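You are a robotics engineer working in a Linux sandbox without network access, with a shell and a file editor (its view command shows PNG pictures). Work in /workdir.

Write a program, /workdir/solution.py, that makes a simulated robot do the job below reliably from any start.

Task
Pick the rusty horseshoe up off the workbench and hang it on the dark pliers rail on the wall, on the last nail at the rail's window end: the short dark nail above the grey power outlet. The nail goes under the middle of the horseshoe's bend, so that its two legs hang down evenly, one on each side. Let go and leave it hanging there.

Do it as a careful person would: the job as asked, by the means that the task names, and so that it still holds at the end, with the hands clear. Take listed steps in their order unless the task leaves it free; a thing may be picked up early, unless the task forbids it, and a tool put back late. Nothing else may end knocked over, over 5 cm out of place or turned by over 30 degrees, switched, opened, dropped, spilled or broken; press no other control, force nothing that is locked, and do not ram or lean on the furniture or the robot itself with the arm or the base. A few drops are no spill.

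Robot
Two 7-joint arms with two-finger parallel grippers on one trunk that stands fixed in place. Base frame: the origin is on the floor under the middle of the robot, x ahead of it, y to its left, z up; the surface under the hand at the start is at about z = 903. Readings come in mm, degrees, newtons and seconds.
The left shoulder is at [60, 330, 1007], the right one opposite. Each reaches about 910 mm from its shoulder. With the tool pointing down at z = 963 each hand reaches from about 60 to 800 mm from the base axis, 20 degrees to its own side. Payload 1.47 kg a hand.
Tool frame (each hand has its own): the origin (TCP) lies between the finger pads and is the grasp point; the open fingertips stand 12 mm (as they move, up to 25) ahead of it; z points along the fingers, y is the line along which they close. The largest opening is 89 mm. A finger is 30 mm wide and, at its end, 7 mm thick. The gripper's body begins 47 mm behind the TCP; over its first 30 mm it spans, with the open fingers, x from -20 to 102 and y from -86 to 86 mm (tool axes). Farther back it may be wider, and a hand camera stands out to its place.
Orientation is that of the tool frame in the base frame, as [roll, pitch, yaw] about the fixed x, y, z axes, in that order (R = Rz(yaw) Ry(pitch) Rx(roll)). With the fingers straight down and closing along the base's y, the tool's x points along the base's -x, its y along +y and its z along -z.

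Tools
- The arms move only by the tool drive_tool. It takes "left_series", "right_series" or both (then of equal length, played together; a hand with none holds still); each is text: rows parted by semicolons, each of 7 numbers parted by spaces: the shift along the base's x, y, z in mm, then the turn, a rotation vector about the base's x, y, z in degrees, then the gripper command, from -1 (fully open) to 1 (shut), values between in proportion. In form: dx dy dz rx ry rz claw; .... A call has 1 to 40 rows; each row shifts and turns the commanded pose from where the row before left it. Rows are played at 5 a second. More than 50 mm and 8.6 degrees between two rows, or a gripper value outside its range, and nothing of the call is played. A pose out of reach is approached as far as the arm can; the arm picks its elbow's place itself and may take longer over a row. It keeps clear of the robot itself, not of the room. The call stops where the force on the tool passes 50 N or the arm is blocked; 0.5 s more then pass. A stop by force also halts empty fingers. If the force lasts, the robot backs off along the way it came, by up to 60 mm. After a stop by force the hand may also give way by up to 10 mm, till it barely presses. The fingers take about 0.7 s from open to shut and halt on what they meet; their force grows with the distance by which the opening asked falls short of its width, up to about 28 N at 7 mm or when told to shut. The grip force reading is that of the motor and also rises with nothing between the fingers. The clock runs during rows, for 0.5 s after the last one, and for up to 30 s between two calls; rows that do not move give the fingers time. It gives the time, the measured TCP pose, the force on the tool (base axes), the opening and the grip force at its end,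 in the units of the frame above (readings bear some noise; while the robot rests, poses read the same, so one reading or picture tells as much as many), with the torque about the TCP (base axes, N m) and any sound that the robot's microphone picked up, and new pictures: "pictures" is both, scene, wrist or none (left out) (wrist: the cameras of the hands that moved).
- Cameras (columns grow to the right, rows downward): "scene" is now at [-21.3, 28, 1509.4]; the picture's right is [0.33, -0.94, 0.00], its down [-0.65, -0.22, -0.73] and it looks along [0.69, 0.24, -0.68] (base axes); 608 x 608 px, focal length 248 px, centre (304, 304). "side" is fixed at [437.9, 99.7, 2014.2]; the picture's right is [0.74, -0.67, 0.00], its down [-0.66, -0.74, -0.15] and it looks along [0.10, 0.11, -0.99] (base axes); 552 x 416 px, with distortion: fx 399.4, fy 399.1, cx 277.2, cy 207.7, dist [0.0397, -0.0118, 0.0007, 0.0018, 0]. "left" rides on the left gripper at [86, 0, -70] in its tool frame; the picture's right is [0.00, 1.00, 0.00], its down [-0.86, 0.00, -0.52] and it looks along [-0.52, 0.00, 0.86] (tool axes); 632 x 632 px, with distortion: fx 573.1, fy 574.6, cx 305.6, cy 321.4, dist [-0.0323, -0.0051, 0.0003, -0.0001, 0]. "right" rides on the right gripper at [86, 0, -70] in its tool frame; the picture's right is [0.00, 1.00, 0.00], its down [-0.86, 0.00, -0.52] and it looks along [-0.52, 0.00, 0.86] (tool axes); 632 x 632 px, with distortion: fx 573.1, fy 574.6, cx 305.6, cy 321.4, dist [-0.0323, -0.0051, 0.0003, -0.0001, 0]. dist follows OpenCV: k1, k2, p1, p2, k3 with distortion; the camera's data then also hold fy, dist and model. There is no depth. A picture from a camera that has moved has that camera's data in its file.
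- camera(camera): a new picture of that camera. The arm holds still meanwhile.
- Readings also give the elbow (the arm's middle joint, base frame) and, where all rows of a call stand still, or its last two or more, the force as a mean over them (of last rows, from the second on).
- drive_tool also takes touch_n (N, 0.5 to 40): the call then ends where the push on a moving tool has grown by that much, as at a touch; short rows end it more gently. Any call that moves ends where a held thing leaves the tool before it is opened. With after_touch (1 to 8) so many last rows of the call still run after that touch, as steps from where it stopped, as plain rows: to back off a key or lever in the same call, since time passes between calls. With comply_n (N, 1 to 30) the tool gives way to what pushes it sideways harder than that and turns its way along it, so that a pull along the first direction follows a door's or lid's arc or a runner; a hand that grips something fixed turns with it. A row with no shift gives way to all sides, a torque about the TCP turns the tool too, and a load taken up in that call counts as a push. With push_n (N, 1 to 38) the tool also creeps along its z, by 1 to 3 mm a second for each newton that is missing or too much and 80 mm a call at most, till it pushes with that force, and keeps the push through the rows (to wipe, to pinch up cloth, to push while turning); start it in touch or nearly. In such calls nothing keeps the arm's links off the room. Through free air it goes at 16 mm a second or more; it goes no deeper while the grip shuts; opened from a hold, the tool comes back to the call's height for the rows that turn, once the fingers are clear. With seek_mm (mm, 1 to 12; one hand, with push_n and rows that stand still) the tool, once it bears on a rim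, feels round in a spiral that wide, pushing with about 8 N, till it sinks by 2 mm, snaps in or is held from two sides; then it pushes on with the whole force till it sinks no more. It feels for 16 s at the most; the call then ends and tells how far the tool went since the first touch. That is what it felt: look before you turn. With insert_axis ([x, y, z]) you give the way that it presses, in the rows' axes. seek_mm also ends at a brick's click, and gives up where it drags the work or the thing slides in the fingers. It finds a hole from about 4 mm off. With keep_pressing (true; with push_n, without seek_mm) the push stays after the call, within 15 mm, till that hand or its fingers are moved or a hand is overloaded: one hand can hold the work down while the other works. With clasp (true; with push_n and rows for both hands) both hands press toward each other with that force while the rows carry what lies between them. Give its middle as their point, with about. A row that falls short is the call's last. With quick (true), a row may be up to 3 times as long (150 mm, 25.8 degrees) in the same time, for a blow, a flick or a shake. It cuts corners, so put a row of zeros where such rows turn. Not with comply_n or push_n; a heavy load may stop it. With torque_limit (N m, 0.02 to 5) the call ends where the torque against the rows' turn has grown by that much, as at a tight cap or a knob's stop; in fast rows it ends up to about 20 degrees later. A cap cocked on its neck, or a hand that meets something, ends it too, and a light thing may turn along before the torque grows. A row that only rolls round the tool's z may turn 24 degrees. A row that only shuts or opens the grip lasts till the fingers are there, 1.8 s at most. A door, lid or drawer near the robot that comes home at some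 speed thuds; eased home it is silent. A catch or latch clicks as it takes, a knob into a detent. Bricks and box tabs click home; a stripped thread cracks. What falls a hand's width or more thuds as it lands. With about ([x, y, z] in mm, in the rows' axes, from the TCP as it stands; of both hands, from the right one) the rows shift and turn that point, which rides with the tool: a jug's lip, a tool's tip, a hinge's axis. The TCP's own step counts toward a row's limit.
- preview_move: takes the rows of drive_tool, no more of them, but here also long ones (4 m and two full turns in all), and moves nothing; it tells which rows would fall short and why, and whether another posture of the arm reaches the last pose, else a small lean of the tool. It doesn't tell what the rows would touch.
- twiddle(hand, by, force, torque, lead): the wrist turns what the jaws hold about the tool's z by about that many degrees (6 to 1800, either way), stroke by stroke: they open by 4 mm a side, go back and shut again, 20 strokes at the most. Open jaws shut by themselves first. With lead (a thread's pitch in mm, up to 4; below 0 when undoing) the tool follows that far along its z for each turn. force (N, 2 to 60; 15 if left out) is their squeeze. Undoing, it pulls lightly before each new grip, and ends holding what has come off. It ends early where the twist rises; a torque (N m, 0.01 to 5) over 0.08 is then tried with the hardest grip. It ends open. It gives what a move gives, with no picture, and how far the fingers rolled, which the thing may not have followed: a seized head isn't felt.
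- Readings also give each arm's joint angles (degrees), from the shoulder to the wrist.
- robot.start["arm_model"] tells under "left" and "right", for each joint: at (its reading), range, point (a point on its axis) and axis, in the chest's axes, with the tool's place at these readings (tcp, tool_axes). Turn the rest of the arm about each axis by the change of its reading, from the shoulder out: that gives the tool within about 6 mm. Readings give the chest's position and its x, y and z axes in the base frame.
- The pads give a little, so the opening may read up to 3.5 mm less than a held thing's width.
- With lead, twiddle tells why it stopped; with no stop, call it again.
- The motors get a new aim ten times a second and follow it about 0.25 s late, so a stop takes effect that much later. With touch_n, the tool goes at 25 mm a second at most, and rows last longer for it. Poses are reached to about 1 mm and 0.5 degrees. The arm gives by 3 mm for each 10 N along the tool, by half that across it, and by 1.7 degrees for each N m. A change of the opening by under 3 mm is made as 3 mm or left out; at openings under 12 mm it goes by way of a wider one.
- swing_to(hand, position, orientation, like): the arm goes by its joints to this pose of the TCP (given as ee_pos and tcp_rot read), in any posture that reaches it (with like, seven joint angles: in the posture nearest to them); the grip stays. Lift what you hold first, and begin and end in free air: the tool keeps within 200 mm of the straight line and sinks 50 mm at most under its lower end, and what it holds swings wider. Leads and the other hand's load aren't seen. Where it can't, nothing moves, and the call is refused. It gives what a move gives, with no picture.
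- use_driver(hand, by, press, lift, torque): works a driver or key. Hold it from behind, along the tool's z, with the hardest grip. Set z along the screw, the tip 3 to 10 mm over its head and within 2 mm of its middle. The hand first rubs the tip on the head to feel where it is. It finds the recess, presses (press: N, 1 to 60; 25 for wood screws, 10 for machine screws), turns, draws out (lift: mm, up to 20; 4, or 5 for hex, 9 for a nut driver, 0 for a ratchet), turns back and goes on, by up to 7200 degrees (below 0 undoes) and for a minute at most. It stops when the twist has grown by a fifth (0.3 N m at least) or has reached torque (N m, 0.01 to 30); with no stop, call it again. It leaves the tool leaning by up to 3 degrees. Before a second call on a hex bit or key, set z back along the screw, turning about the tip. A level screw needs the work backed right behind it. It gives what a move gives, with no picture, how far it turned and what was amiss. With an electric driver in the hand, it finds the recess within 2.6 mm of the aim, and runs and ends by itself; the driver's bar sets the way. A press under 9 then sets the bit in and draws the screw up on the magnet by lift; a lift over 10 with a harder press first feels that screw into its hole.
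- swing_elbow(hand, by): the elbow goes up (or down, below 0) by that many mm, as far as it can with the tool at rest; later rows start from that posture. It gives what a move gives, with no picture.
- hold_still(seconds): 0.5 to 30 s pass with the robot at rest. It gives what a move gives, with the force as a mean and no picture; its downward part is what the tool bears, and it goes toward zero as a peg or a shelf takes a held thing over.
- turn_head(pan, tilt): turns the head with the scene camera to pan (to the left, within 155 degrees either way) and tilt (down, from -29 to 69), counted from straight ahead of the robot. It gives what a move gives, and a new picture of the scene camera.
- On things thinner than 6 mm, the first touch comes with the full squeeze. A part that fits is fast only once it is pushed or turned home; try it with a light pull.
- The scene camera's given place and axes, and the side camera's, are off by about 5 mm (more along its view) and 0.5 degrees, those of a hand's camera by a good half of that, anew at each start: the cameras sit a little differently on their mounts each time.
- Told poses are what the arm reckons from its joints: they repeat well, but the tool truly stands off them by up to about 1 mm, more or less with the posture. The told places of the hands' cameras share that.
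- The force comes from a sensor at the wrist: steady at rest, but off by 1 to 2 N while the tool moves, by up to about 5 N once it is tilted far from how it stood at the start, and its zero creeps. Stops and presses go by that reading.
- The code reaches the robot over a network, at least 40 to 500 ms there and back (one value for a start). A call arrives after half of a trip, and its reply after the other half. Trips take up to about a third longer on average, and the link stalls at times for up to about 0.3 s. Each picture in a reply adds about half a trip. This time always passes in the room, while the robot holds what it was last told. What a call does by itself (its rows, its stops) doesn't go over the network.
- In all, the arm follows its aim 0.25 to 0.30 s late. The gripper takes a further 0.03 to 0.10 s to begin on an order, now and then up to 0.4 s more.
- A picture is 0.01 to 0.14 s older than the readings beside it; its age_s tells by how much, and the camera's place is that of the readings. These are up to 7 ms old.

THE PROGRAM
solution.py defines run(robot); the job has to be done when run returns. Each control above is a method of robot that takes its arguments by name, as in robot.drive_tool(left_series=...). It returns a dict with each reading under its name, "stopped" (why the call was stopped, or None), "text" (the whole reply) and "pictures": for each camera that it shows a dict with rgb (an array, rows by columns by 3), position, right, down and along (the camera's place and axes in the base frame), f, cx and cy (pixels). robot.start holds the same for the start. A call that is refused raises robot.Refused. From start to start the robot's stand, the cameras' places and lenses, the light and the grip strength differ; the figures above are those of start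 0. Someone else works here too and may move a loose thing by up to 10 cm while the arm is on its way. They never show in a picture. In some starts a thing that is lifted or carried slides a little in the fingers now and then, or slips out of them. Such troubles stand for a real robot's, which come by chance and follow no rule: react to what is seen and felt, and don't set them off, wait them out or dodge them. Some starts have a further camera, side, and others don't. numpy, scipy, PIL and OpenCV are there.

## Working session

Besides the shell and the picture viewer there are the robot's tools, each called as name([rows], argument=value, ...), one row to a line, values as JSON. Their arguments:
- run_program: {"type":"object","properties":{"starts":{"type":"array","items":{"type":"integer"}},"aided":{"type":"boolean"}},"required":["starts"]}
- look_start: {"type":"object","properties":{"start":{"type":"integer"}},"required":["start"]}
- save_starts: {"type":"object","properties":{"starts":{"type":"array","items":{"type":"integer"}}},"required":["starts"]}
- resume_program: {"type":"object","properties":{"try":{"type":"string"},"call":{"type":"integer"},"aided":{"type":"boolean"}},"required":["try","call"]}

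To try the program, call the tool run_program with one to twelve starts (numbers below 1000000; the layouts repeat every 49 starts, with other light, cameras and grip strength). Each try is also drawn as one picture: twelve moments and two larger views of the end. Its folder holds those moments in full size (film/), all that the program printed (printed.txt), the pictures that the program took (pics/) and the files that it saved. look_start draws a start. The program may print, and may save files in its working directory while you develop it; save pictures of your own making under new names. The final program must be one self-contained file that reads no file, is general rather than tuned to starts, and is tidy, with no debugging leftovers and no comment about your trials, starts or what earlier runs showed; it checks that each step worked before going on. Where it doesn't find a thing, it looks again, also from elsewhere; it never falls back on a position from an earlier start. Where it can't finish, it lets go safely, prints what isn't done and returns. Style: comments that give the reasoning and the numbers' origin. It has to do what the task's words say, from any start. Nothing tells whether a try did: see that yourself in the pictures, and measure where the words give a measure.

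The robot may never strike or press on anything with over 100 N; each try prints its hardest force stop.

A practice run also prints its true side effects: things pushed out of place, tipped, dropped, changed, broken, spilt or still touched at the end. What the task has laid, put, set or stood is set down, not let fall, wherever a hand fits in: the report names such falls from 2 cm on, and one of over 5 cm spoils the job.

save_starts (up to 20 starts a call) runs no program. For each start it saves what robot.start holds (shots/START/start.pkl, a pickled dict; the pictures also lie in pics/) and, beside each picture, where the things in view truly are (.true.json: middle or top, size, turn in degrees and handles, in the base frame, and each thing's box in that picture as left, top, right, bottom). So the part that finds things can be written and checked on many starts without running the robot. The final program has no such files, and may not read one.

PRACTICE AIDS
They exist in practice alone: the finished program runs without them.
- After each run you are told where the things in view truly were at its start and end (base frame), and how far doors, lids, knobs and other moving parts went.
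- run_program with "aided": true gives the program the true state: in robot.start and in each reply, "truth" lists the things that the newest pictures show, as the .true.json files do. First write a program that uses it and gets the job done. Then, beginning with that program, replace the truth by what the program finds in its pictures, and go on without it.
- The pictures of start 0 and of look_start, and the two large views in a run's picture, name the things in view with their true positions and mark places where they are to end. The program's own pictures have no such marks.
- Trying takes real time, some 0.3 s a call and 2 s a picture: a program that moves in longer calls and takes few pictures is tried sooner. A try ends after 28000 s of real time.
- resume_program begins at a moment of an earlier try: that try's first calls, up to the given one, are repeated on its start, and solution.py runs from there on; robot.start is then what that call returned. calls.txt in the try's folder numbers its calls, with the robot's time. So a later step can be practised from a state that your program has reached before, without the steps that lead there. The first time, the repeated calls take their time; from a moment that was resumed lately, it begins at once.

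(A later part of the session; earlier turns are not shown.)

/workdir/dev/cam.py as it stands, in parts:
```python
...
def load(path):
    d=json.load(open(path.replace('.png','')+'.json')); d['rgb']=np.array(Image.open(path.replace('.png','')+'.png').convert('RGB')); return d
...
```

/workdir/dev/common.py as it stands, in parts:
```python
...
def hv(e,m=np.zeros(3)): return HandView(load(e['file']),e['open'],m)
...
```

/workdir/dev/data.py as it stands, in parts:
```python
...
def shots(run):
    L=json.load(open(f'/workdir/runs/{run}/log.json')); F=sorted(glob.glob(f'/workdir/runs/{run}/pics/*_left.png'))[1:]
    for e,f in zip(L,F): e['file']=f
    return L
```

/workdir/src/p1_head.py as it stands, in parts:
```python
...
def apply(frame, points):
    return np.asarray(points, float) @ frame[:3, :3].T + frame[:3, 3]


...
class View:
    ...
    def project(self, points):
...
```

```bash
cd /workdir && ls -la . src dev && cat src/p1_head.py
```

```text
.:
total 36
drwxr-xr-x  8 agent agent 4096 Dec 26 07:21 .
drwxr-xr-x 22 root  root  4096 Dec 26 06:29 ..
drwxr-xr-x  2 agent agent 4096 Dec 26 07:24 dev
drwxr-xr-x  2 agent agent 4096 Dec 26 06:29 pics
drwxr-xr-x 28 agent agent 4096 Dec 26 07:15 runs
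drwxr-xr-x 32 agent agent 4096 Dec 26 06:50 shots
-rw-r--r--  1 agent agent 3839 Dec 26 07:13 solution.py
drwxr-xr-x  2 agent agent 4096 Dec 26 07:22 src
drwxr-xr-x  3 agent agent 4096 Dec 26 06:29 start0

dev:
total 13684
drwxr-xr-x 2 agent agent    4096 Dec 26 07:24 .
drwxr-xr-x 8 agent agent    4096 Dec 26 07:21 ..
-rw-r--r-- 1 agent agent    4420 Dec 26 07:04 aided1.py
-rw-r--r-- 1 agent agent    1784 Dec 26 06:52 base.py
-rw-r--r-- 1 agent agent    1448 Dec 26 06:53 cam.py
-rw-r--r-- 1 agent agent     760 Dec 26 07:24 common.py
-rw-r--r-- 1 agent agent     262 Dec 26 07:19 data.py
-rw-r--r-- 1 agent agent 2692863 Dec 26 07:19 m.png
-rw-r--r-- 1 agent agent 3562150 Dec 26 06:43 m0.png
-rw-r--r-- 1 agent agent 3465572 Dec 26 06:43 m1.png
-rw-r--r-- 1 agent agent 3327220 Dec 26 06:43 m2.png
-rw-r--r-- 1 agent agent     374 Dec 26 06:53 mont.py
-rw-r--r-- 1 agent agent    1497 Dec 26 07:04 quiet.py
-rw-r--r-- 1 agent agent     591 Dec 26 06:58 showlog.py
-rw-r--r-- 1 agent agent    1677 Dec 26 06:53 t1.py
-rw-r--r-- 1 agent agent     715 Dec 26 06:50 tab.py
-rw-r--r-- 1 agent agent     879 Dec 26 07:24 tf.py
-rw-r--r-- 1 agent agent     983 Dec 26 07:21 tn.py
-rw-r--r-- 1 agent agent    1094 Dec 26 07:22 ts.py
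-rw-r--r-- 1 agent agent  885067 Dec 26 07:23 z.png

src:
total 36
drwxr-xr-x 2 agent agent 4096 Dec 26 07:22 .
drwxr-xr-x 8 agent agent 4096 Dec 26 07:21 ..
-rw-r--r-- 1 agent agent 9416 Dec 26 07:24 p1_head.py
-rw-r--r-- 1 agent agent 4837 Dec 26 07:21 p2_nail.py
-rw-r--r-- 1 agent agent 6529 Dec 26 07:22 p3_shoe.py
"""Hang the rusty horseshoe on the last nail at the window end of the pliers rail.

The left hand does the job, guided by its own camera:
  1. It finds the rail by its row of bolts, the end with the outlet under it, and the last nail.
  2. It finds the shoe by its outline and pinches the band one piece away from the middle of the
     bend, which leaves that middle free for the nail and in the camera's view.
  3. In front of the nail it measures how the shoe now sits in the fingers, passes it over the
     nail's head, lowers it till the nail bears it, lets go and checks how it hangs.
A shoe that is moved, slips out or hangs askew is looked for and taken again.

Units are mm, degrees and newtons. A pose is a 4 x 4 matrix in the base frame, unless its name
says otherwise.
"""
import itertools
import math
from collections import namedtuple

import cv2
import numpy as np
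from scipy import ndimage
from scipy.spatial.transform import Rotation

UP = np.array([0.0, 0.0, 1.0])
BENCH_Z = 903.0  # as given for the robot's stand; the fingertips find the true height by touch

# The gripper, in its tool frame, from the robot's description.
FULL_OPENING = 88.8
CAMERA_AT = np.array([86.0, 0.0, -70.0])
CAMERA_AXES = np.array([[0.0, 1.0, 0.0], [-0.856, 0.0, -0.517], [-0.517, 0.0, 0.856]])
# The two edges of an open pad that its camera sees best, as their ends on the pad's face.
PAD_EDGES = np.array([[[-11.0, 0, 11.0], [10.0, 0, 11.0]], [[-15.0, 0, 7.0], [-15.0, 0, -10.0]]])
FINGERTIP = 25.5  # how far the tips stand ahead of the TCP when the fingers are nearly shut

# The shoe, measured in close-up pictures. Its own frame has x across, y toward the bend and z
# out of the face that the hand comes from. The band is eight straight pieces with chamfered edges.
HALF_BAND = np.array([[0.0, 55.0], [37.5, 39.0], [55.6, 7.8], [53.9, -32.0], [41.2, -59.5]])
BAND = np.c_[np.r_[HALF_BAND[:0:-1] * [-1, 1], HALF_BAND], np.zeros(9)]  # middle line, leg to leg
BAND_WIDTH, THICKNESS, CHAMFER = 20.0, 8.0, 2.0
SHOE_RADIUS = 70.0
SEAT = np.array([0.0, 42.0, 0.0])  # axis of a 4 mm shank that lies in the bend's inner corner

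# The nail, measured likewise.
HEAD_RADIUS = 4.0


class Setback(Exception):
    """A step didn't work, but the job can go on after a new look."""


class GiveUp(Exception):
    """The job can't be finished."""


# ---------------------------------------------------------------------------------------------
# Geometry

def unit(vectors):
    vectors = np.asarray(vectors, float)
    return vectors / np.linalg.norm(vectors, axis=-1, keepdims=True)


def pose(position=(0, 0, 0), axes=np.eye(3)):
    """A pose from its origin and a matrix with its axes as columns."""
    matrix = np.eye(4)
    matrix[:3, :3] = Rotation.from_matrix(axes).as_matrix()
    matrix[:3, 3] = position
    return matrix


def turned(rotation_vector):
    return pose(axes=Rotation.from_rotvec(rotation_vector, degrees=True).as_matrix())


def apply(frame, points):
    return np.asarray(points, float) @ frame[:3, :3].T + frame[:3, 3]


def inverse(frame):
    return np.linalg.inv(frame)


def step_between(start, end):
    """The shift and the rotation vector, in base axes, that lead from one pose to another."""
    turn = Rotation.from_matrix(end[:3, :3] @ start[:3, :3].T).as_rotvec(degrees=True)
    return np.r_[end[:3, 3] - start[:3, 3], turn]


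def apart(first, second):
    """How far two poses are apart: (mm, degrees)."""
    step = step_between(first, second)
    return np.linalg.norm(step[:3]), np.linalg.norm(step[3:])


def aimed_camera(eye, target, picture_down):
    """The tool pose that puts the hand's camera at `eye`, looking at `target`."""
    along = unit(np.subtract(target, eye))
    right = unit(np.cross(picture_down, along))
    axes = np.c_[right, np.cross(along, right), along] @ CAMERA_AXES
    return pose(eye, axes) @ pose(-CAMERA_AT)


def plane_grid(frame, xs, ys, z=0.0):
    """Points of a plane in `frame`, as a picture with a column for each x and a row for each y."""
    x, y = np.meshgrid(xs, ys)
    return apply(frame, np.dstack([x, y, np.full(x.shape, z)]))


# ---------------------------------------------------------------------------------------------
# Pictures

class View:
    """A picture with its camera. Colours are logarithms, so contrasts don't depend on the light."""

    def __init__(self, picture):
        self.eye = np.array(picture["position"], float)
        self.axes = np.array([picture["right"], picture["down"], picture["along"]], float)
        self.focal = np.array([picture["f"], picture.get("fy", picture["f"])], float)
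        self.centre = np.array([picture["cx"], picture["cy"]], float)
        self.distortion = np.array(picture.get("dist", [0] * 5), float)
        rgb = cv2.GaussianBlur(np.asarray(picture["rgb"], np.float32), (0, 0), 0.8)
        self.colour = np.log(rgb + 12.0)  # the offset keeps the grain of dark parts down

    def project(self, points):
        local = (points - self.eye) @ self.axes.T
        # Points behind the camera or far off its axis must not fold back into the picture.
        x, y = np.moveaxis(local[..., :2] / np.maximum(local[..., 2:], 1e-3), -1, 0).clip(-1.6, 1.6)
        k1, k2, p1, p2, k3 = self.distortion
        r2 = x * x + y * y
        radial = 1 + r2 * (k1 + r2 * (k2 + r2 * k3))
        bent = np.stack([x * radial + 2 * p1 * x * y + p2 * (r2 + 2 * x * x),
                         y * radial + 2 * p2 * x * y + p1 * (r2 + 2 * y * y)], -1)
        return bent * self.focal + self.centre

    def rays(self, pixels):
        ideal = ((np.asarray(pixels, float) - self.centre) / self.focal).reshape(-1, 1, 2)
        ideal = cv2.undistortPoints(ideal, np.eye(3), self.distortion).reshape(-1, 2)
        return unit(np.c_[ideal, np.ones(len(ideal))] @ self.axes)

    def sample(self, points):
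        """Colours seen at a two-dimensional array of points; NaN where the picture doesn't tell."""
        pixels = self.project(points).astype(np.float32)
        return cv2.remap(self.colour, pixels, None, cv2.INTER_LINEAR, borderValue=(np.nan,) * 3)


class HandView(View):
    """A picture of a hand's camera, put right by the error of its mount (tool axes)."""

    def __init__(self, picture, opening, mount_error):
        super().__init__(picture)
        self.opening = opening
        self.tool = pose(self.eye, self.axes.T @ CAMERA_AXES) @ pose(-CAMERA_AT)
        self.eye += self.tool[:3, :3] @ mount_error

    def without_fingers(self):
        """Mark the pixels that the hand's own fingers cover as unknown."""
        tip = fingertip(self.opening)
        hidden = np.zeros(self.colour.shape[:2], np.uint8)
        # Each finger is a thin end on a thick knuckle; 1 mm is added all round.
        for side, (thick, end) in itertools.product((-1, 1), ((9, tip + 1), (30, tip - 22))):
            across = side * (self.opening / 2 + np.array([-1, thick]))
            corners = apply(self.tool, list(itertools.product((-16, 16), across, (-35, end))))
            cv2.fillConvexPoly(hidden, cv2.convexHull(self.project(corners).astype(np.int32)), 1)
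        self.colour[hidden > 0] = np.nan
        return self


def fingertip(opening):
    """How far the tips stand ahead of the TCP: the fingers swing on links, so they draw back as they open."""
    return FINGERTIP - (FINGERTIP - 12.0) * (opening / FULL_OPENING) ** 3


def mount_correction(views):
    """How far the camera stands off the place that `views` give it, or None if they don't tell.

    Each wide open pad shows two inner edges, along its end and along its far side. They stay put
    while the background changes from view to view, and their places on the tool are known.
    """
    offsets = np.arange(-14, 14, 0.1)
    ways, found = [], []
    for side, (start, end) in itertools.product((-1, 1), PAD_EDGES):
        edge = np.linspace(start, end, 12) + [0, side * FULL_OPENING / 2, 0]
        across = unit(np.cross(edge[-1] - edge[0], edge[0] - CAMERA_AT))
        strength = 0
        for view in views:
            colour = view.sample(apply(view.tool, edge[:, None] + offsets[:, None] * across))
            change = np.linalg.norm(ndimage.gaussian_filter1d(colour, 3, axis=1, order=1), axis=2)
            strength += np.nan_to_num(change / (change + 0.03)).mean(0)
        ways.append(-across)
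        found.append(offsets[strength.argmax()])
    correction, miss = np.linalg.lstsq(np.array(ways), np.array(found), rcond=None)[:2]
    return correction if miss.sum() < 1.0 else None  # four edges for three unknowns: they must agree


def brightness(colour):
    return colour.mean(-1)


def warmth(colour):
    """Red against blue: high for wood, rust and the rail, near zero for anything grey."""
    return colour[..., 0] - colour[..., 2]


def peaks(score, threshold, spacing):
    """Indices of the local maxima over a threshold, the highest first."""
    found = np.argwhere((score == ndimage.maximum_filter(score, spacing)) & (score > threshold))
    return found[np.argsort(-score[tuple(found.T)])]


def ring(count):
    angles = np.arange(count) * 2 * np.pi / count
    return np.c_[np.cos(angles), np.sin(angles)]


def shifted(image, columns, rows):
    """The picture whose each pixel shows what lies that far on from it."""
    shift = np.float32([[1, 0, -columns], [0, 1, -rows]])
    return cv2.warpAffine(image, shift, image.shape[1::-1], borderMode=cv2.BORDER_REPLICATE)
```

```bash
cd /workdir && cat src/p2_nail.py src/p3_shoe.py
```

```text
# ---------------------------------------------------------------------------------------------
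# Seeing the rail and the nail. A wall frame has x to the right, y up and z out of the wall.

def bright_spots(view):
    """Pixels of small bright spots with dark all round, as the bolts on the rail are."""
    grey = brightness(view.colour)
    # From 300 to 500 mm away an 8 mm bolt spans 9 to 15 px; a ring of 9 px radius is on the rail.
    circle = cv2.circle(np.zeros((19, 19), np.uint8), (9, 9), 9, 1)
    around = cv2.dilate(np.nan_to_num(grey, nan=9.0), circle)
    contrast = np.nan_to_num(cv2.GaussianBlur(grey, (0, 0), 1.5) - around).clip(0)
    contrast[around > np.nanmedian(grey)] = 0
    return np.reshape([np.add(ndimage.center_of_mass(contrast[row - 6:row + 7, column - 6:column + 7]),
                              [row - 6, column - 6])[::-1]
                       for row, column in peaks(contrast[9:-9, 9:-9], 0.15, 19) + 9], (-1, 2))


def find_bolts(views):
    """Bright spots that all the views see at one place in the room."""
    spots = [bright_spots(view) for view in views]
    if not all(len(found) for found in spots):
        return np.empty((0, 3))
    rays = [view.rays(found) for view, found in zip(views, spots)]
    bolts = []
    for first, second in itertools.product(rays[0], rays[1]):
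        (depth, _), miss = np.linalg.lstsq(np.c_[first, -second], views[1].eye - views[0].eye)[:2]
        point = views[0].eye + depth * first
        if 150 < depth < 900 and miss.sum() < 2.0 ** 2 and all(
                np.linalg.norm(found - view.project(point), axis=1).min() < 3
                for view, found in zip(views[2:], spots[2:])):
            bolts.append(point)
    return np.reshape(bolts, (-1, 3))


def rail_ends(bolts):
    """Wall frames at the two end bolts of the longest level row, each with its way off the rail."""
    row = []
    for first, second in itertools.combinations(bolts, 2):
        way = (second - first) * [1, 1, 0]
        if np.linalg.norm(way) > 60:
            on_line = bolts[np.linalg.norm(np.cross(bolts - first, unit(way)), axis=1) < 5]
            row = max(row, on_line, key=len)
    if len(row) < 4:
        return []
    middle = row.mean(0)
    right = unit(np.linalg.svd(row - middle)[2][0] * [1, 1, 0])
    right *= -np.sign(np.cross(right, UP) @ middle)  # the wall's z has to face the robot
    along = (row - middle) @ right
    return [(pose(middle + right * (way * (way * along).max()), np.c_[right, UP, np.cross(right, UP)]), way)
            for way in (1, -1)]


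def outlet_under(views, wall):
    """The x in `wall` of a dark grey box on the wood under its origin, or None."""
    xs, ys = np.arange(-130, 131, 2.0), np.arange(-240, -59, 2.0)
    for view in views:
        colour = view.sample(plane_grid(wall, xs, ys, -20.0))  # its front: a little behind the rail's
        known = ~np.isnan(colour[..., 0])
        if known.mean() < 0.5:
            continue
        grey = ((warmth(colour) < 0.6 * np.percentile(warmth(colour)[known], 70))
                & (brightness(colour) < np.percentile(brightness(colour)[known], 70) - 0.3))
        # A 50 x 70 mm window fits the outlet, but neither a cable nor a handle of the pliers.
        filled = cv2.blur(grey.astype(np.float32), (25, 35), borderType=cv2.BORDER_CONSTANT)
        if filled.max() > 0.8:
            return xs[np.nonzero(filled > filled.max() - 0.05)[1]].mean()
    return None


def head_contrast(views, wall, xs, ys, z):
    """For each view, how much each place of a plane looks like a dark grey disc of a nail's size."""
    spacing = xs[1] - xs[0]
    scores = []
    for view in views:
        colour = view.sample(plane_grid(wall, xs, ys, z))
        tone = warmth(colour) + 0.5 * brightness(colour)  # the head is greyer and darker than wood
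        tone = cv2.GaussianBlur(tone, (0, 0), 0.4 / spacing)
        rim = [shifted(tone, *(way * (HEAD_RADIUS + 0.7))) - shifted(tone, *(way * (HEAD_RADIUS - 0.7)))
               for way in ring(16) / spacing]
        scores.append(np.nan_to_num(np.tanh(np.array(rim) / 0.6)).mean(0))
    return np.array(scores)


def find_nail_heads(views, wall):
    """Nail heads in front of the rail near the origin of `wall`, as points in that frame."""
    def best_places(xs, ys, zs, spacing):
        score = np.array([head_contrast(views, wall, xs, ys, z) for z in zs])
        score = (score.mean(1) + score.min(1)) / 2  # only at its true depth do all views agree
        return [np.array([xs[i], ys[j], zs[k]]) for k, j, i in peaks(score, 0.2, spacing)]

    rough = best_places(np.arange(-90, 90, 0.5), np.arange(-14, 14, 0.5), np.arange(10, 40, 1.0), 41)
    fine = np.arange(-7, 7, 0.2)
    return [head for x, y, z in rough
            for head in best_places(x + fine, y + fine, z + np.arange(-1.5, 1.6, 0.25), 99)[:1]]


# ---------------------------------------------------------------------------------------------
# Seeing the shoe

PIECE_MIDDLES = (BAND[1:] + BAND[:-1]) / 2
PIECE_WAYS = unit(np.diff(BAND, axis=0))
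# Short stretches of the band's two sides, three to a piece: middle, direction, way out of the band.
EDGE_AT, EDGE_ALONG, EDGE_OUT = map(np.array, zip(*[
    (middle + offset * way, way, side * np.cross(way, UP))
    for middle, way in zip(PIECE_MIDDLES, PIECE_WAYS) for offset in (-10, 0, 10) for side in (1, -1)]))
# Corners of one side's cross-section as (out, up), from the front face round to the back face.
SECTION = np.array([[BAND_WIDTH / 2 - CHAMFER, THICKNESS / 2], [BAND_WIDTH / 2, THICKNESS / 2 - CHAMFER],
                    [BAND_WIDTH / 2, CHAMFER - THICKNESS / 2], [BAND_WIDTH / 2 - CHAMFER, -THICKNESS / 2]])
ACROSS = np.arange(-9, 9.01, 0.25)  # offsets at which the picture is searched for each edge

Fit = namedtuple("Fit", "pose support")  # support: the share of the visible outline that is there


def edge_evidence(view, shoe):
    """Look across each visible stretch of the shoe's outline.

    Returns the stretches' places, the directions looked along, and for each offset in ACROSS how
    well the picture's edges match the outline and the chamfers' lines inside it.
    """
    at, along, out = apply(shoe, EDGE_AT), EDGE_ALONG @ shoe[:3, :3].T, EDGE_OUT @ shoe[:3, :3].T
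    across = unit(np.cross(along, at - view.eye))
    across *= np.sign((across * out).sum(1, keepdims=True))
    corners = SECTION[:, :1] * out[:, None] + SECTION[:, 1:] * shoe[:3, 2]
    reach = (corners * across[:, None]).sum(2)
    outermost = reach.argmax(1)
    stretches = np.arange(len(at))
    at = at + corners[stretches, outermost]

    lines = at[:, None] + ACROSS[:, None] * across[:, None]
    colour = np.mean([view.sample(lines + offset * along[:, None]) for offset in (-4, -2, 0, 2, 4)], axis=0)
    seen = ~np.isnan(colour[:, np.abs(ACROSS) <= 2.5]).any((1, 2))
    # An edge is the change of colour over about three pixels, and over 1 mm at least.
    span = max(2, round(1.5 * np.linalg.norm(shoe[:3, 3] - view.eye) / view.focal[0] / 0.25))
    change = np.zeros(colour.shape[:2])
    change[:, span:-span] = np.linalg.norm(colour[:, 2 * span:] - colour[:, :-2 * span], axis=2)
    edges = np.nan_to_num(change / (change + 0.4))  # a glint counts little more than a plain edge
    evidence = edges.copy()
    for corner in range(3):
        inward = np.round((reach[stretches, outermost] - reach[:, corner]) / 0.25).astype(int)
        inner = np.take_along_axis(edges, (np.arange(len(ACROSS)) - inward[:, None]).clip(0, len(ACROSS) - 1), 1)
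        evidence += 0.5 * inner * (corner < outermost)[:, None]
    return at[seen], across[seen], evidence[seen], edges[seen]


def fit_shoe(views, guess, shift=8.0, tilt=5.0, turn=8.0):
    """Pull a guessed pose of the shoe onto its edges in the views.

    shift, tilt and turn say how far off the guess may be; they matter only where the views leave
    the pose open.
    """
    shoe = guess.copy()
    spread = np.r_[[shift] * 3, np.radians([tilt, tilt, turn])]
    to_own_axes = np.kron(np.eye(2), guess[:3, :3].T)
    stiffness = to_own_axes.T @ np.diag(spread ** -2.0) @ to_own_axes
    for window in (5.0, 4.0, 3.0, 2.0, 1.5, 1.0, 1.0):
        at, across, evidence, edges = map(np.concatenate, zip(*[edge_evidence(view, shoe) for view in views]))
        if len(at) < 8:
            return Fit(guess, 0.0)
        pull = evidence ** 3 * np.exp(-0.5 * (ACROSS / window) ** 2) + 1e-9
        near_best = pull * (np.abs(ACROSS - ACROSS[pull.argmax(1)][:, None]) <= 0.75)
        offsets = near_best @ ACROSS / near_best.sum(1)
        trust = edges.max(1) * near_best.sum(1) / pull.sum(1)
        lever = np.c_[across, np.cross(at - shoe[:3, 3], across)]
        moved = step_between(guess, shoe) * np.r_[1, 1, 1, np.radians([1, 1, 1])]
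        step = np.zeros(6)
        for _ in range(4):  # least squares that give less and less weight to stray edges
            weight = trust / (1 + ((offsets - lever @ step) / (0.5 * window)) ** 2) / (0.4 * window) ** 2
            step = np.linalg.solve(lever.T * weight @ lever + stiffness,
                                   lever.T * weight @ offsets - stiffness @ moved)
        shoe = pose(shoe[:3, 3] + step[:3], Rotation.from_rotvec(step[3:]).as_matrix() @ shoe[:3, :3])
    on_outline = edges[:, np.abs(ACROSS) <= 0.75].max(1)
    return Fit(shoe, np.mean(on_outline > np.maximum(0.2, 1.3 * np.median(edges, axis=1))))


def shoe_guesses(view, count=6):
    """The places where the view looks most like a shoe lying on the bench, the best first."""
    spacing, directions = 2.0, 36
    foot = view.eye + view.axes[2] * (BENCH_Z - view.eye[2]) / min(view.axes[2, 2], -0.5)
    top = pose([foot[0], foot[1], BENCH_Z + THICKNESS])
    offsets = np.arange(-340, 340, spacing / 2)
    colour = cv2.resize(view.sample(plane_grid(top, offsets, offsets)), None, fx=0.5, fy=0.5,
                        interpolation=cv2.INTER_AREA)
    slope_x, slope_y = (np.nan_to_num(cv2.Sobel(colour, -1, *order) / 4) for order in ((1, 0), (0, 1)))
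    brown = np.nan_to_num((warmth(colour) > 0.1) & (warmth(colour) < 0.9)).astype(np.float32)

    bars = []  # for each direction, how much each place looks like the middle of a piece of the band
    for c, s in ring(2 * directions)[:directions]:
        across = np.linalg.norm(c * slope_y - s * slope_x, axis=2)
        edge = (across - 1.5 * np.linalg.norm(c * slope_x + s * slope_y, axis=2)).clip(0)
        edge = cv2.dilate(edge / (edge + 0.2), np.ones((3, 3), np.uint8))
        half = np.array([-s, c]) * BAND_WIDTH / 2 / spacing
        bar = np.sqrt(shifted(edge, *half) * shifted(edge, *-half)) * (0.5 + 0.5 * brown)
        bars.append(np.mean([shifted(bar, c * k / spacing, s * k / spacing) for k in (-12, -6, 0, 6, 12)], axis=0))

    turns = [turned(UP * 180 * k / directions) for k in range(2 * directions)]
    score = np.zeros((len(turns),) + brown.shape, np.float32)
    for layer, turn in zip(score, turns):
        for middle, way in zip(apply(turn, PIECE_MIDDLES), apply(turn, PIECE_WAYS)):
            direction = round(math.atan2(way[1], way[0]) / math.pi * directions) % directions
            layer += shifted(bars[direction], *middle[:2] / spacing) / len(PIECE_WAYS)
    places = offsets[::2] + spacing / 4
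    return [top @ pose([places[i], places[j], -THICKNESS / 2]) @ turns[k]
            for k, j, i in peaks(score, 0.15, (5, 9, 9))[:count]]
```

```bash
cd /workdir && cat dev/common.py dev/data.py dev/tf.py dev/aided1.py dev/base.py
```

```text
import sys,time,glob; sys.path.insert(0,'/workdir/dev')
from data import *
from PIL import Image
exec(''.join(open(f).read() for f in sorted(glob.glob('/workdir/src/p*.py'))))
np.set_printoptions(precision=1,suppress=True,linewidth=200)
def rel(A,B): return step_between(A,B).round(1)
def tpose(h):
    y=math.radians(h['yaw']); w=np.array([math.cos(y),math.sin(y),0]); return pose(h['centre'],np.c_[np.cross(w,UP),w,UP])
def hv(e,m=np.zeros(3)): return HandView(load(e['file']),e['open'],m)
def draw(v,rgb,shoe,col=(0,255,0)):
    im=np.ascontiguousarray((255*(rgb/255.)**0.7).astype(np.uint8))
    for p in v.project(edge_evidence(v,shoe)[0]): cv2.circle(im,tuple(p.round().astype(int).tolist()),2,col,-1)
    im[np.isnan(v.colour[...,0])]//=2
    return im
import json,glob,sys
sys.path.insert(0,'/workdir/dev')
from cam import load
def shots(run):
    L=json.load(open(f'/workdir/runs/{run}/log.json')); F=sorted(glob.glob(f'/workdir/runs/{run}/pics/*_left.png'))[1:]
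    for e,f in zip(L,F): e['file']=f
    return L
exec(open('/workdir/dev/common.py').read())
D=[]
for s in range(1,13):
    A=shots(f'006_start{s}'); L={e['tag']:e for e in A}
    m=np.zeros(3); ms=[]
    for k in range(2):
        c=mount_correction([hv(e,m) for e in A[:6]]); ms.append(c); m=m+c
    V={k:hv(L[k],m).without_fingers() for k in ('high','mid','low','down')}
    T=tpose(L['high']['h']); f=fit_shoe([V['low'],V['down']],fit_shoe([V['mid']],T).pose)
    d=-(f.pose[:3,3]-T[:3,3])@np.array(L['low']['R'])
    ny=[t for t in A[3]['truth'] if 'nail' in t['name']][0]['top'][1]
    w=pose([894,ny+10,1215],np.array([[0,-1,0],[0,0,1],[-1,0,0.]]).T)
    H=find_nail_heads([hv(e,m).without_fingers() for e in A[3:6]],w); n=apply(w,max(H,key=lambda h:h[0]))-[872.5,ny,1215]
    dn=-n@np.array(A[3]['R'])
    print(s,ms,'shoe resid(tool)',d,'nail',n,'resid(tool)',dn); D.append(np.r_[d,dn])
print(np.mean(D,0),np.std(D,0))
import math, numpy as np, cv2
from scipy.spatial.transform import Rotation as Rot
def pose(r,hand='left'):
    return np.array(r[hand+'_ee_pos'],float), Rot.from_euler('xyz',r[hand+'_tcp_rot'],degrees=True).as_matrix()
def rows_to(p0,R0,p1,R1,claw,step=40,turn=7.5):
    d=np.asarray(p1,float)-p0; rv=Rot.from_matrix(R1@R0.T).as_rotvec(degrees=True)
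    n=max(1,math.ceil(max(np.linalg.norm(d)/step,np.linalg.norm(rv)/turn)))
    return [list(d/n)+list(rv/n)+[claw]]*n
def text(rows): return '; '.join(' '.join(f'{v:.3f}' for v in r) for r in rows)
class Arm:
    def __init__(s,robot,hand='left'):
        s.robot=robot; s.hand=hand; s.r=robot.start; s.claw=-1
    def go(s,p,R=None,step=40,turn=7.5,claw=None,**kw):
        p0,R0=pose(s.r,s.hand)
        if claw is not None: s.claw=claw
        rows=rows_to(p0,R0,p,R0 if R is None else R,s.claw,step,turn)
        for i in range(0,len(rows),40):
            s.r=s.robot.drive_tool(**{s.hand+'_series':text(rows[i:i+40])},**kw)
            if s.r['stopped']: break
        p1,R1=pose(s.r,s.hand)
        pass
        return s.r
CAM=np.array([86.,0,-70]); ALONG=np.array([-0.5176,0,0.8556]); DOWN=np.array([-0.8556,0,-0.5176]); RIGHT=np.array([0,1.,0])
def cam_pose(eye,target,down):
    a=np.asarray(target,float)-eye; a/=np.linalg.norm(a)
    d=np.asarray(down,float); d=d-a*(d@a); d/=np.linalg.norm(d); r=np.cross(d,a)
    R=np.c_[r,d,a]@np.c_[RIGHT,DOWN,ALONG].T
    R=Rot.from_matrix(R).as_matrix()
    return np.asarray(eye,float)-R@CAM,R
import json
def thing(r,name):
    return next((t for t in r['truth'] if t['name']==name),None)
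def claw_for(mm): return 1-2*mm/88.8
def run(robot):
    a=Arm(robot); log=[]
    def snap(tag):
        r=robot.camera(camera='left'); h=thing(r,'horseshoe'); p,R=pose(a.r)
        log.append(dict(tag=tag,t=a.r['time_s'],p=p.tolist(),R=R.tolist(),h=h,open=a.r['left_opening'],F=a.r['left_wrist_force'],T=a.r['left_wrist_torque'],j=a.r['left_joint angles'],elbow=a.r['left_elbow'],stop=a.r['stopped'],grip=a.r['left_gripper_force'],text=a.r['text'][-300:],truth=r['truth']))
        json.dump(log,open('log.json','w')); return h
    nail=np.array(thing(robot.start,'pincers nail')['top'])
    G=np.array([[0.515,0.857,0],[0.857,-0.515,0],[0,0,-1]]).T; G=Rot.from_matrix(G).as_matrix()
    g=np.array([-45.7,23.4,0]); Hh=np.array([[0,-1,0],[0,0,1],[-1,0,0.]]).T
    Rh=Hh@G
    Arm(robot,'right').go([300,-280,1290])
    R1=Rot.from_euler('y',-45,degrees=True).as_matrix()@Rot.from_euler('z',100,degrees=True).as_matrix()@np.diag([-1.,1,-1])
    a.go([430,220,1270],R1)
    for eye in ([480,240,1400],[480,160,1380],[480,200,1310]):
        p,R=cam_pose(np.array(eye,float),np.array(eye)+[1,0,-0.33],[0,0.3,-1]); a.go(p,R); snap('over')
    head=nail+[-12,0,0]
    for d in ([-150,-10,60],[-140,-45,95],[-135,-85,60],[-130,15,100]):
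        a.go(head+d-Rh@CAM,Rh); snap('close')
    a.go([450,200,1250],R1)
    def frame(h):
        c=np.array(h['centre']); y=math.radians(h['yaw'])
        w=np.array([math.cos(y),math.sin(y),0]); n=np.array([0,0,1.]); u=np.cross(w,n); return c,np.c_[u,w,n]
    c,H=frame(thing(robot.start,'horseshoe'))
    a.go(c+H@g+[0,0,260],H@G); h=snap('high')
    for k in range(3):
        c,H=frame(h); R=H@G; p=c+H@g
        a.go(p+[0,0,150]+R@[20,45,0],R); h=snap('mid')
        if h and np.linalg.norm(np.array(h['centre'])-c)>3: continue
        a.go(p+[0,0,55],R,claw=claw_for(44)); h=snap('low') 
        if h and np.linalg.norm(np.array(h['centre'])-c)>3: continue
        break
    a.go(p+[0,0,10],R,step=4,touch_n=3)
    pt,_=pose(a.r)
    a.go(pt+[0,0,2.5],R); snap('down')
    a.claw=1; a.r=robot.drive_tool(left_series=text([[0]*6+[1]]*3)); snap('shut')
    pg,Rg=pose(a.r)
    a.go(pg+[0,0,60],step=10); snap('lift')
    Rh=Hh@H.T@Rg
    off=Hh@H.T@(pg-(c+H@[0,41.8,0]))
    seat=np.array([881,nail[1],nail[2]])+off
    a.go([480,seat[1],1120],step=25); snap('carry')
    a.go([700,seat[1],seat[2]+12],Rh,step=20,turn=5); snap('upright')
    if a.r['left_opening']<10: return
    a.go(seat+[-50,0,12],Rh,step=20); snap('front')
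    if a.r['left_opening']<10: return
    a.go(seat+[0,0,12],Rh,step=4,touch_n=3); snap('over nail')
    a.go(seat+[0,0,-6],Rh,step=1,touch_n=2.5); snap('seated')
    a.claw=claw_for(32); a.r=robot.drive_tool(left_series=text([[0]*6+[a.claw]]*3)); snap('open')
    p,_=pose(a.r); a.go(p+[-40,0,0],step=6)
    a.go(p+[-130,-40,20],step=20,claw=-1); snap('end')
import math, numpy as np, cv2
from scipy.spatial.transform import Rotation as Rot
def pose(r,hand='left'):
    return np.array(r[hand+'_ee_pos'],float), Rot.from_euler('xyz',r[hand+'_tcp_rot'],degrees=True).as_matrix()
def rows_to(p0,R0,p1,R1,claw,step=40,turn=7.5):
    d=np.asarray(p1,float)-p0; rv=Rot.from_matrix(R1@R0.T).as_rotvec(degrees=True)
    n=max(1,math.ceil(max(np.linalg.norm(d)/step,np.linalg.norm(rv)/turn)))
    return [list(d/n)+list(rv/n)+[claw]]*n
def text(rows): return '; '.join(' '.join(f'{v:.3f}' for v in r) for r in rows)
class Arm:
    def __init__(s,robot,hand='left'):
        s.robot=robot; s.hand=hand; s.r=robot.start; s.claw=-1
    def go(s,p,R=None,step=40,turn=7.5,claw=None,**kw):
        p0,R0=pose(s.r,s.hand)
        if claw is not None: s.claw=claw
        rows=rows_to(p0,R0,p,R0 if R is None else R,s.claw,step,turn)
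        for i in range(0,len(rows),40):
            s.r=s.robot.drive_tool(**{s.hand+'_series':text(rows[i:i+40])},**kw)
            if s.r['stopped']: print('stopped',s.r['stopped']); break
        p1,R1=pose(s.r,s.hand)
        print('go',np.round(p,1),'->',p1,'rot err',round(np.degrees(Rot.from_matrix(R1.T@(R0 if R is None else R)).magnitude()),2),s.r[s.hand+'_joint angles'],'F',s.r[s.hand+'_wrist_force'],s.r[s.hand+'_wrist_torque'],'open',s.r[s.hand+'_opening'],'t',s.r['time_s'])
        return s.r
CAM=np.array([86.,0,-70]); ALONG=np.array([-0.5176,0,0.8556]); DOWN=np.array([-0.8556,0,-0.5176]); RIGHT=np.array([0,1.,0])
def cam_pose(eye,target,down):
    a=np.asarray(target,float)-eye; a/=np.linalg.norm(a)
    d=np.asarray(down,float); d=d-a*(d@a); d/=np.linalg.norm(d); r=np.cross(d,a)
    R=np.c_[r,d,a]@np.c_[RIGHT,DOWN,ALONG].T
    R=Rot.from_matrix(R).as_matrix()
    return np.asarray(eye,float)-R@CAM,R
```

```bash
cd /workdir && cat dev/cam.py dev/mont.py && python3 - <<'E'
exec(open('/workdir/dev/common.py').read())
A=shots('006_start1')
print([(e['tag'],e['open']) for e in A])
ims=[]
for e in (A[0],A[3],A[5]):
    p=load(e['file']); v=hv(e); im=np.ascontiguousarray((255*(p['rgb']/255.)**0.7).astype(np.uint8))
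    im=cv2.resize(im,None,fx=2,fy=2,interpolation=cv2.INTER_CUBIC)
    for side,(s,en) in itertools.product((-1,1),PAD_EDGES):
        edge=np.linspace(s,en,6)+[0,side*FULL_OPENING/2,0]
        for q in v.project(apply(v.tool,edge)): cv2.circle(im,tuple((q*2+0.5).round().astype(int).tolist()),2,(255,0,0),-1)
    ims.append(im[700:1264])
Image.fromarray(np.vstack(ims)).save('dev/z.png')
E
```

```text
import json, numpy as np, cv2
from PIL import Image
def load(path):
    d=json.load(open(path.replace('.png','')+'.json')); d['rgb']=np.array(Image.open(path.replace('.png','')+'.png').convert('RGB')); return d
def KD(c):
    return np.array([[c['f'],0,c['cx']],[0,c.get('fy',c['f']),c['cy']],[0,0,1.]]), np.array(c.get('dist',[0]*5),float)
def axes(c): return np.array([c['right'],c['down'],c['along']],float)
def proj(c,P):
    P=np.asarray(P,float); q=(P-c['position'])@axes(c).T; x=q[...,0]/q[...,2]; y=q[...,1]/q[...,2]
    k1,k2,p1,p2,k3=c.get('dist',[0]*5); r2=x*x+y*y; g=1+r2*(k1+r2*(k2+r2*k3))
    return np.stack([c['cx']+c['f']*(x*g+2*p1*x*y+p2*(r2+2*x*x)), c['cy']+c.get('fy',c['f'])*(y*g+p1*(r2+2*y*y)+2*p2*x*y)],-1)
def ray(c,uv):
    K,D=KD(c); n=cv2.undistortPoints(np.array(uv,float).reshape(-1,1,2),K,D).reshape(-1,2); d=np.c_[n,np.ones(len(n))]@axes(c); return (d/np.linalg.norm(d,axis=1,keepdims=True)).squeeze()
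def tri(obs):
    A=np.zeros((3,3)); b=np.zeros(3)
    for c,uv in obs:
        d=ray(c,uv); M=np.eye(3)-np.outer(d,d); A+=M; b+=M@c['position']
    P=np.linalg.solve(A,b); return P.round(1),[ (proj(c,P)-uv).round(1).tolist() for c,uv in obs]
def rect(c,o,ex,ey,w,h,s):
    u,v=np.meshgrid((np.arange(w)-w/2)*s,(np.arange(h)-h/2)*s); P=np.asarray(o,float)+u[...,None]*np.array(ex,float)+v[...,None]*np.array(ey,float)
    m=proj(c,P).astype(np.float32); return cv2.remap(c['rgb'],m[...,0],m[...,1],cv2.INTER_CUBIC)
import sys
from PIL import Image
out,cols,size=sys.argv[1],int(sys.argv[2]),int(sys.argv[3]); fs=sys.argv[4:]
rows=-(-len(fs)//cols); W=Image.new('RGB',(cols*size,rows*size))
for i,f in enumerate(fs):
    im=Image.open(f).convert('RGB'); k=size/max(im.size); W.paste(im.resize((int(im.size[0]*k),int(im.size[1]*k)),Image.LANCZOS),((i%cols)*size,(i//cols)*size))
W.save(out)
[('over', 88.7), ('over', 88.7), ('over', 88.7), ('close', 88.7), ('close', 88.7), ('close', 88.7), ('close', 88.7), ('high', 88.7), ('mid', 88.7), ('low', 44.4), ('down', 44.4), ('shut', 20.0), ('lift', 20.0), ('carry', 20.0), ('upright', 20.0), ('front', 20.0), ('over nail', 20.0), ('seated', 20.0), ('open', 31.6), ('end', 88.7)]
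```

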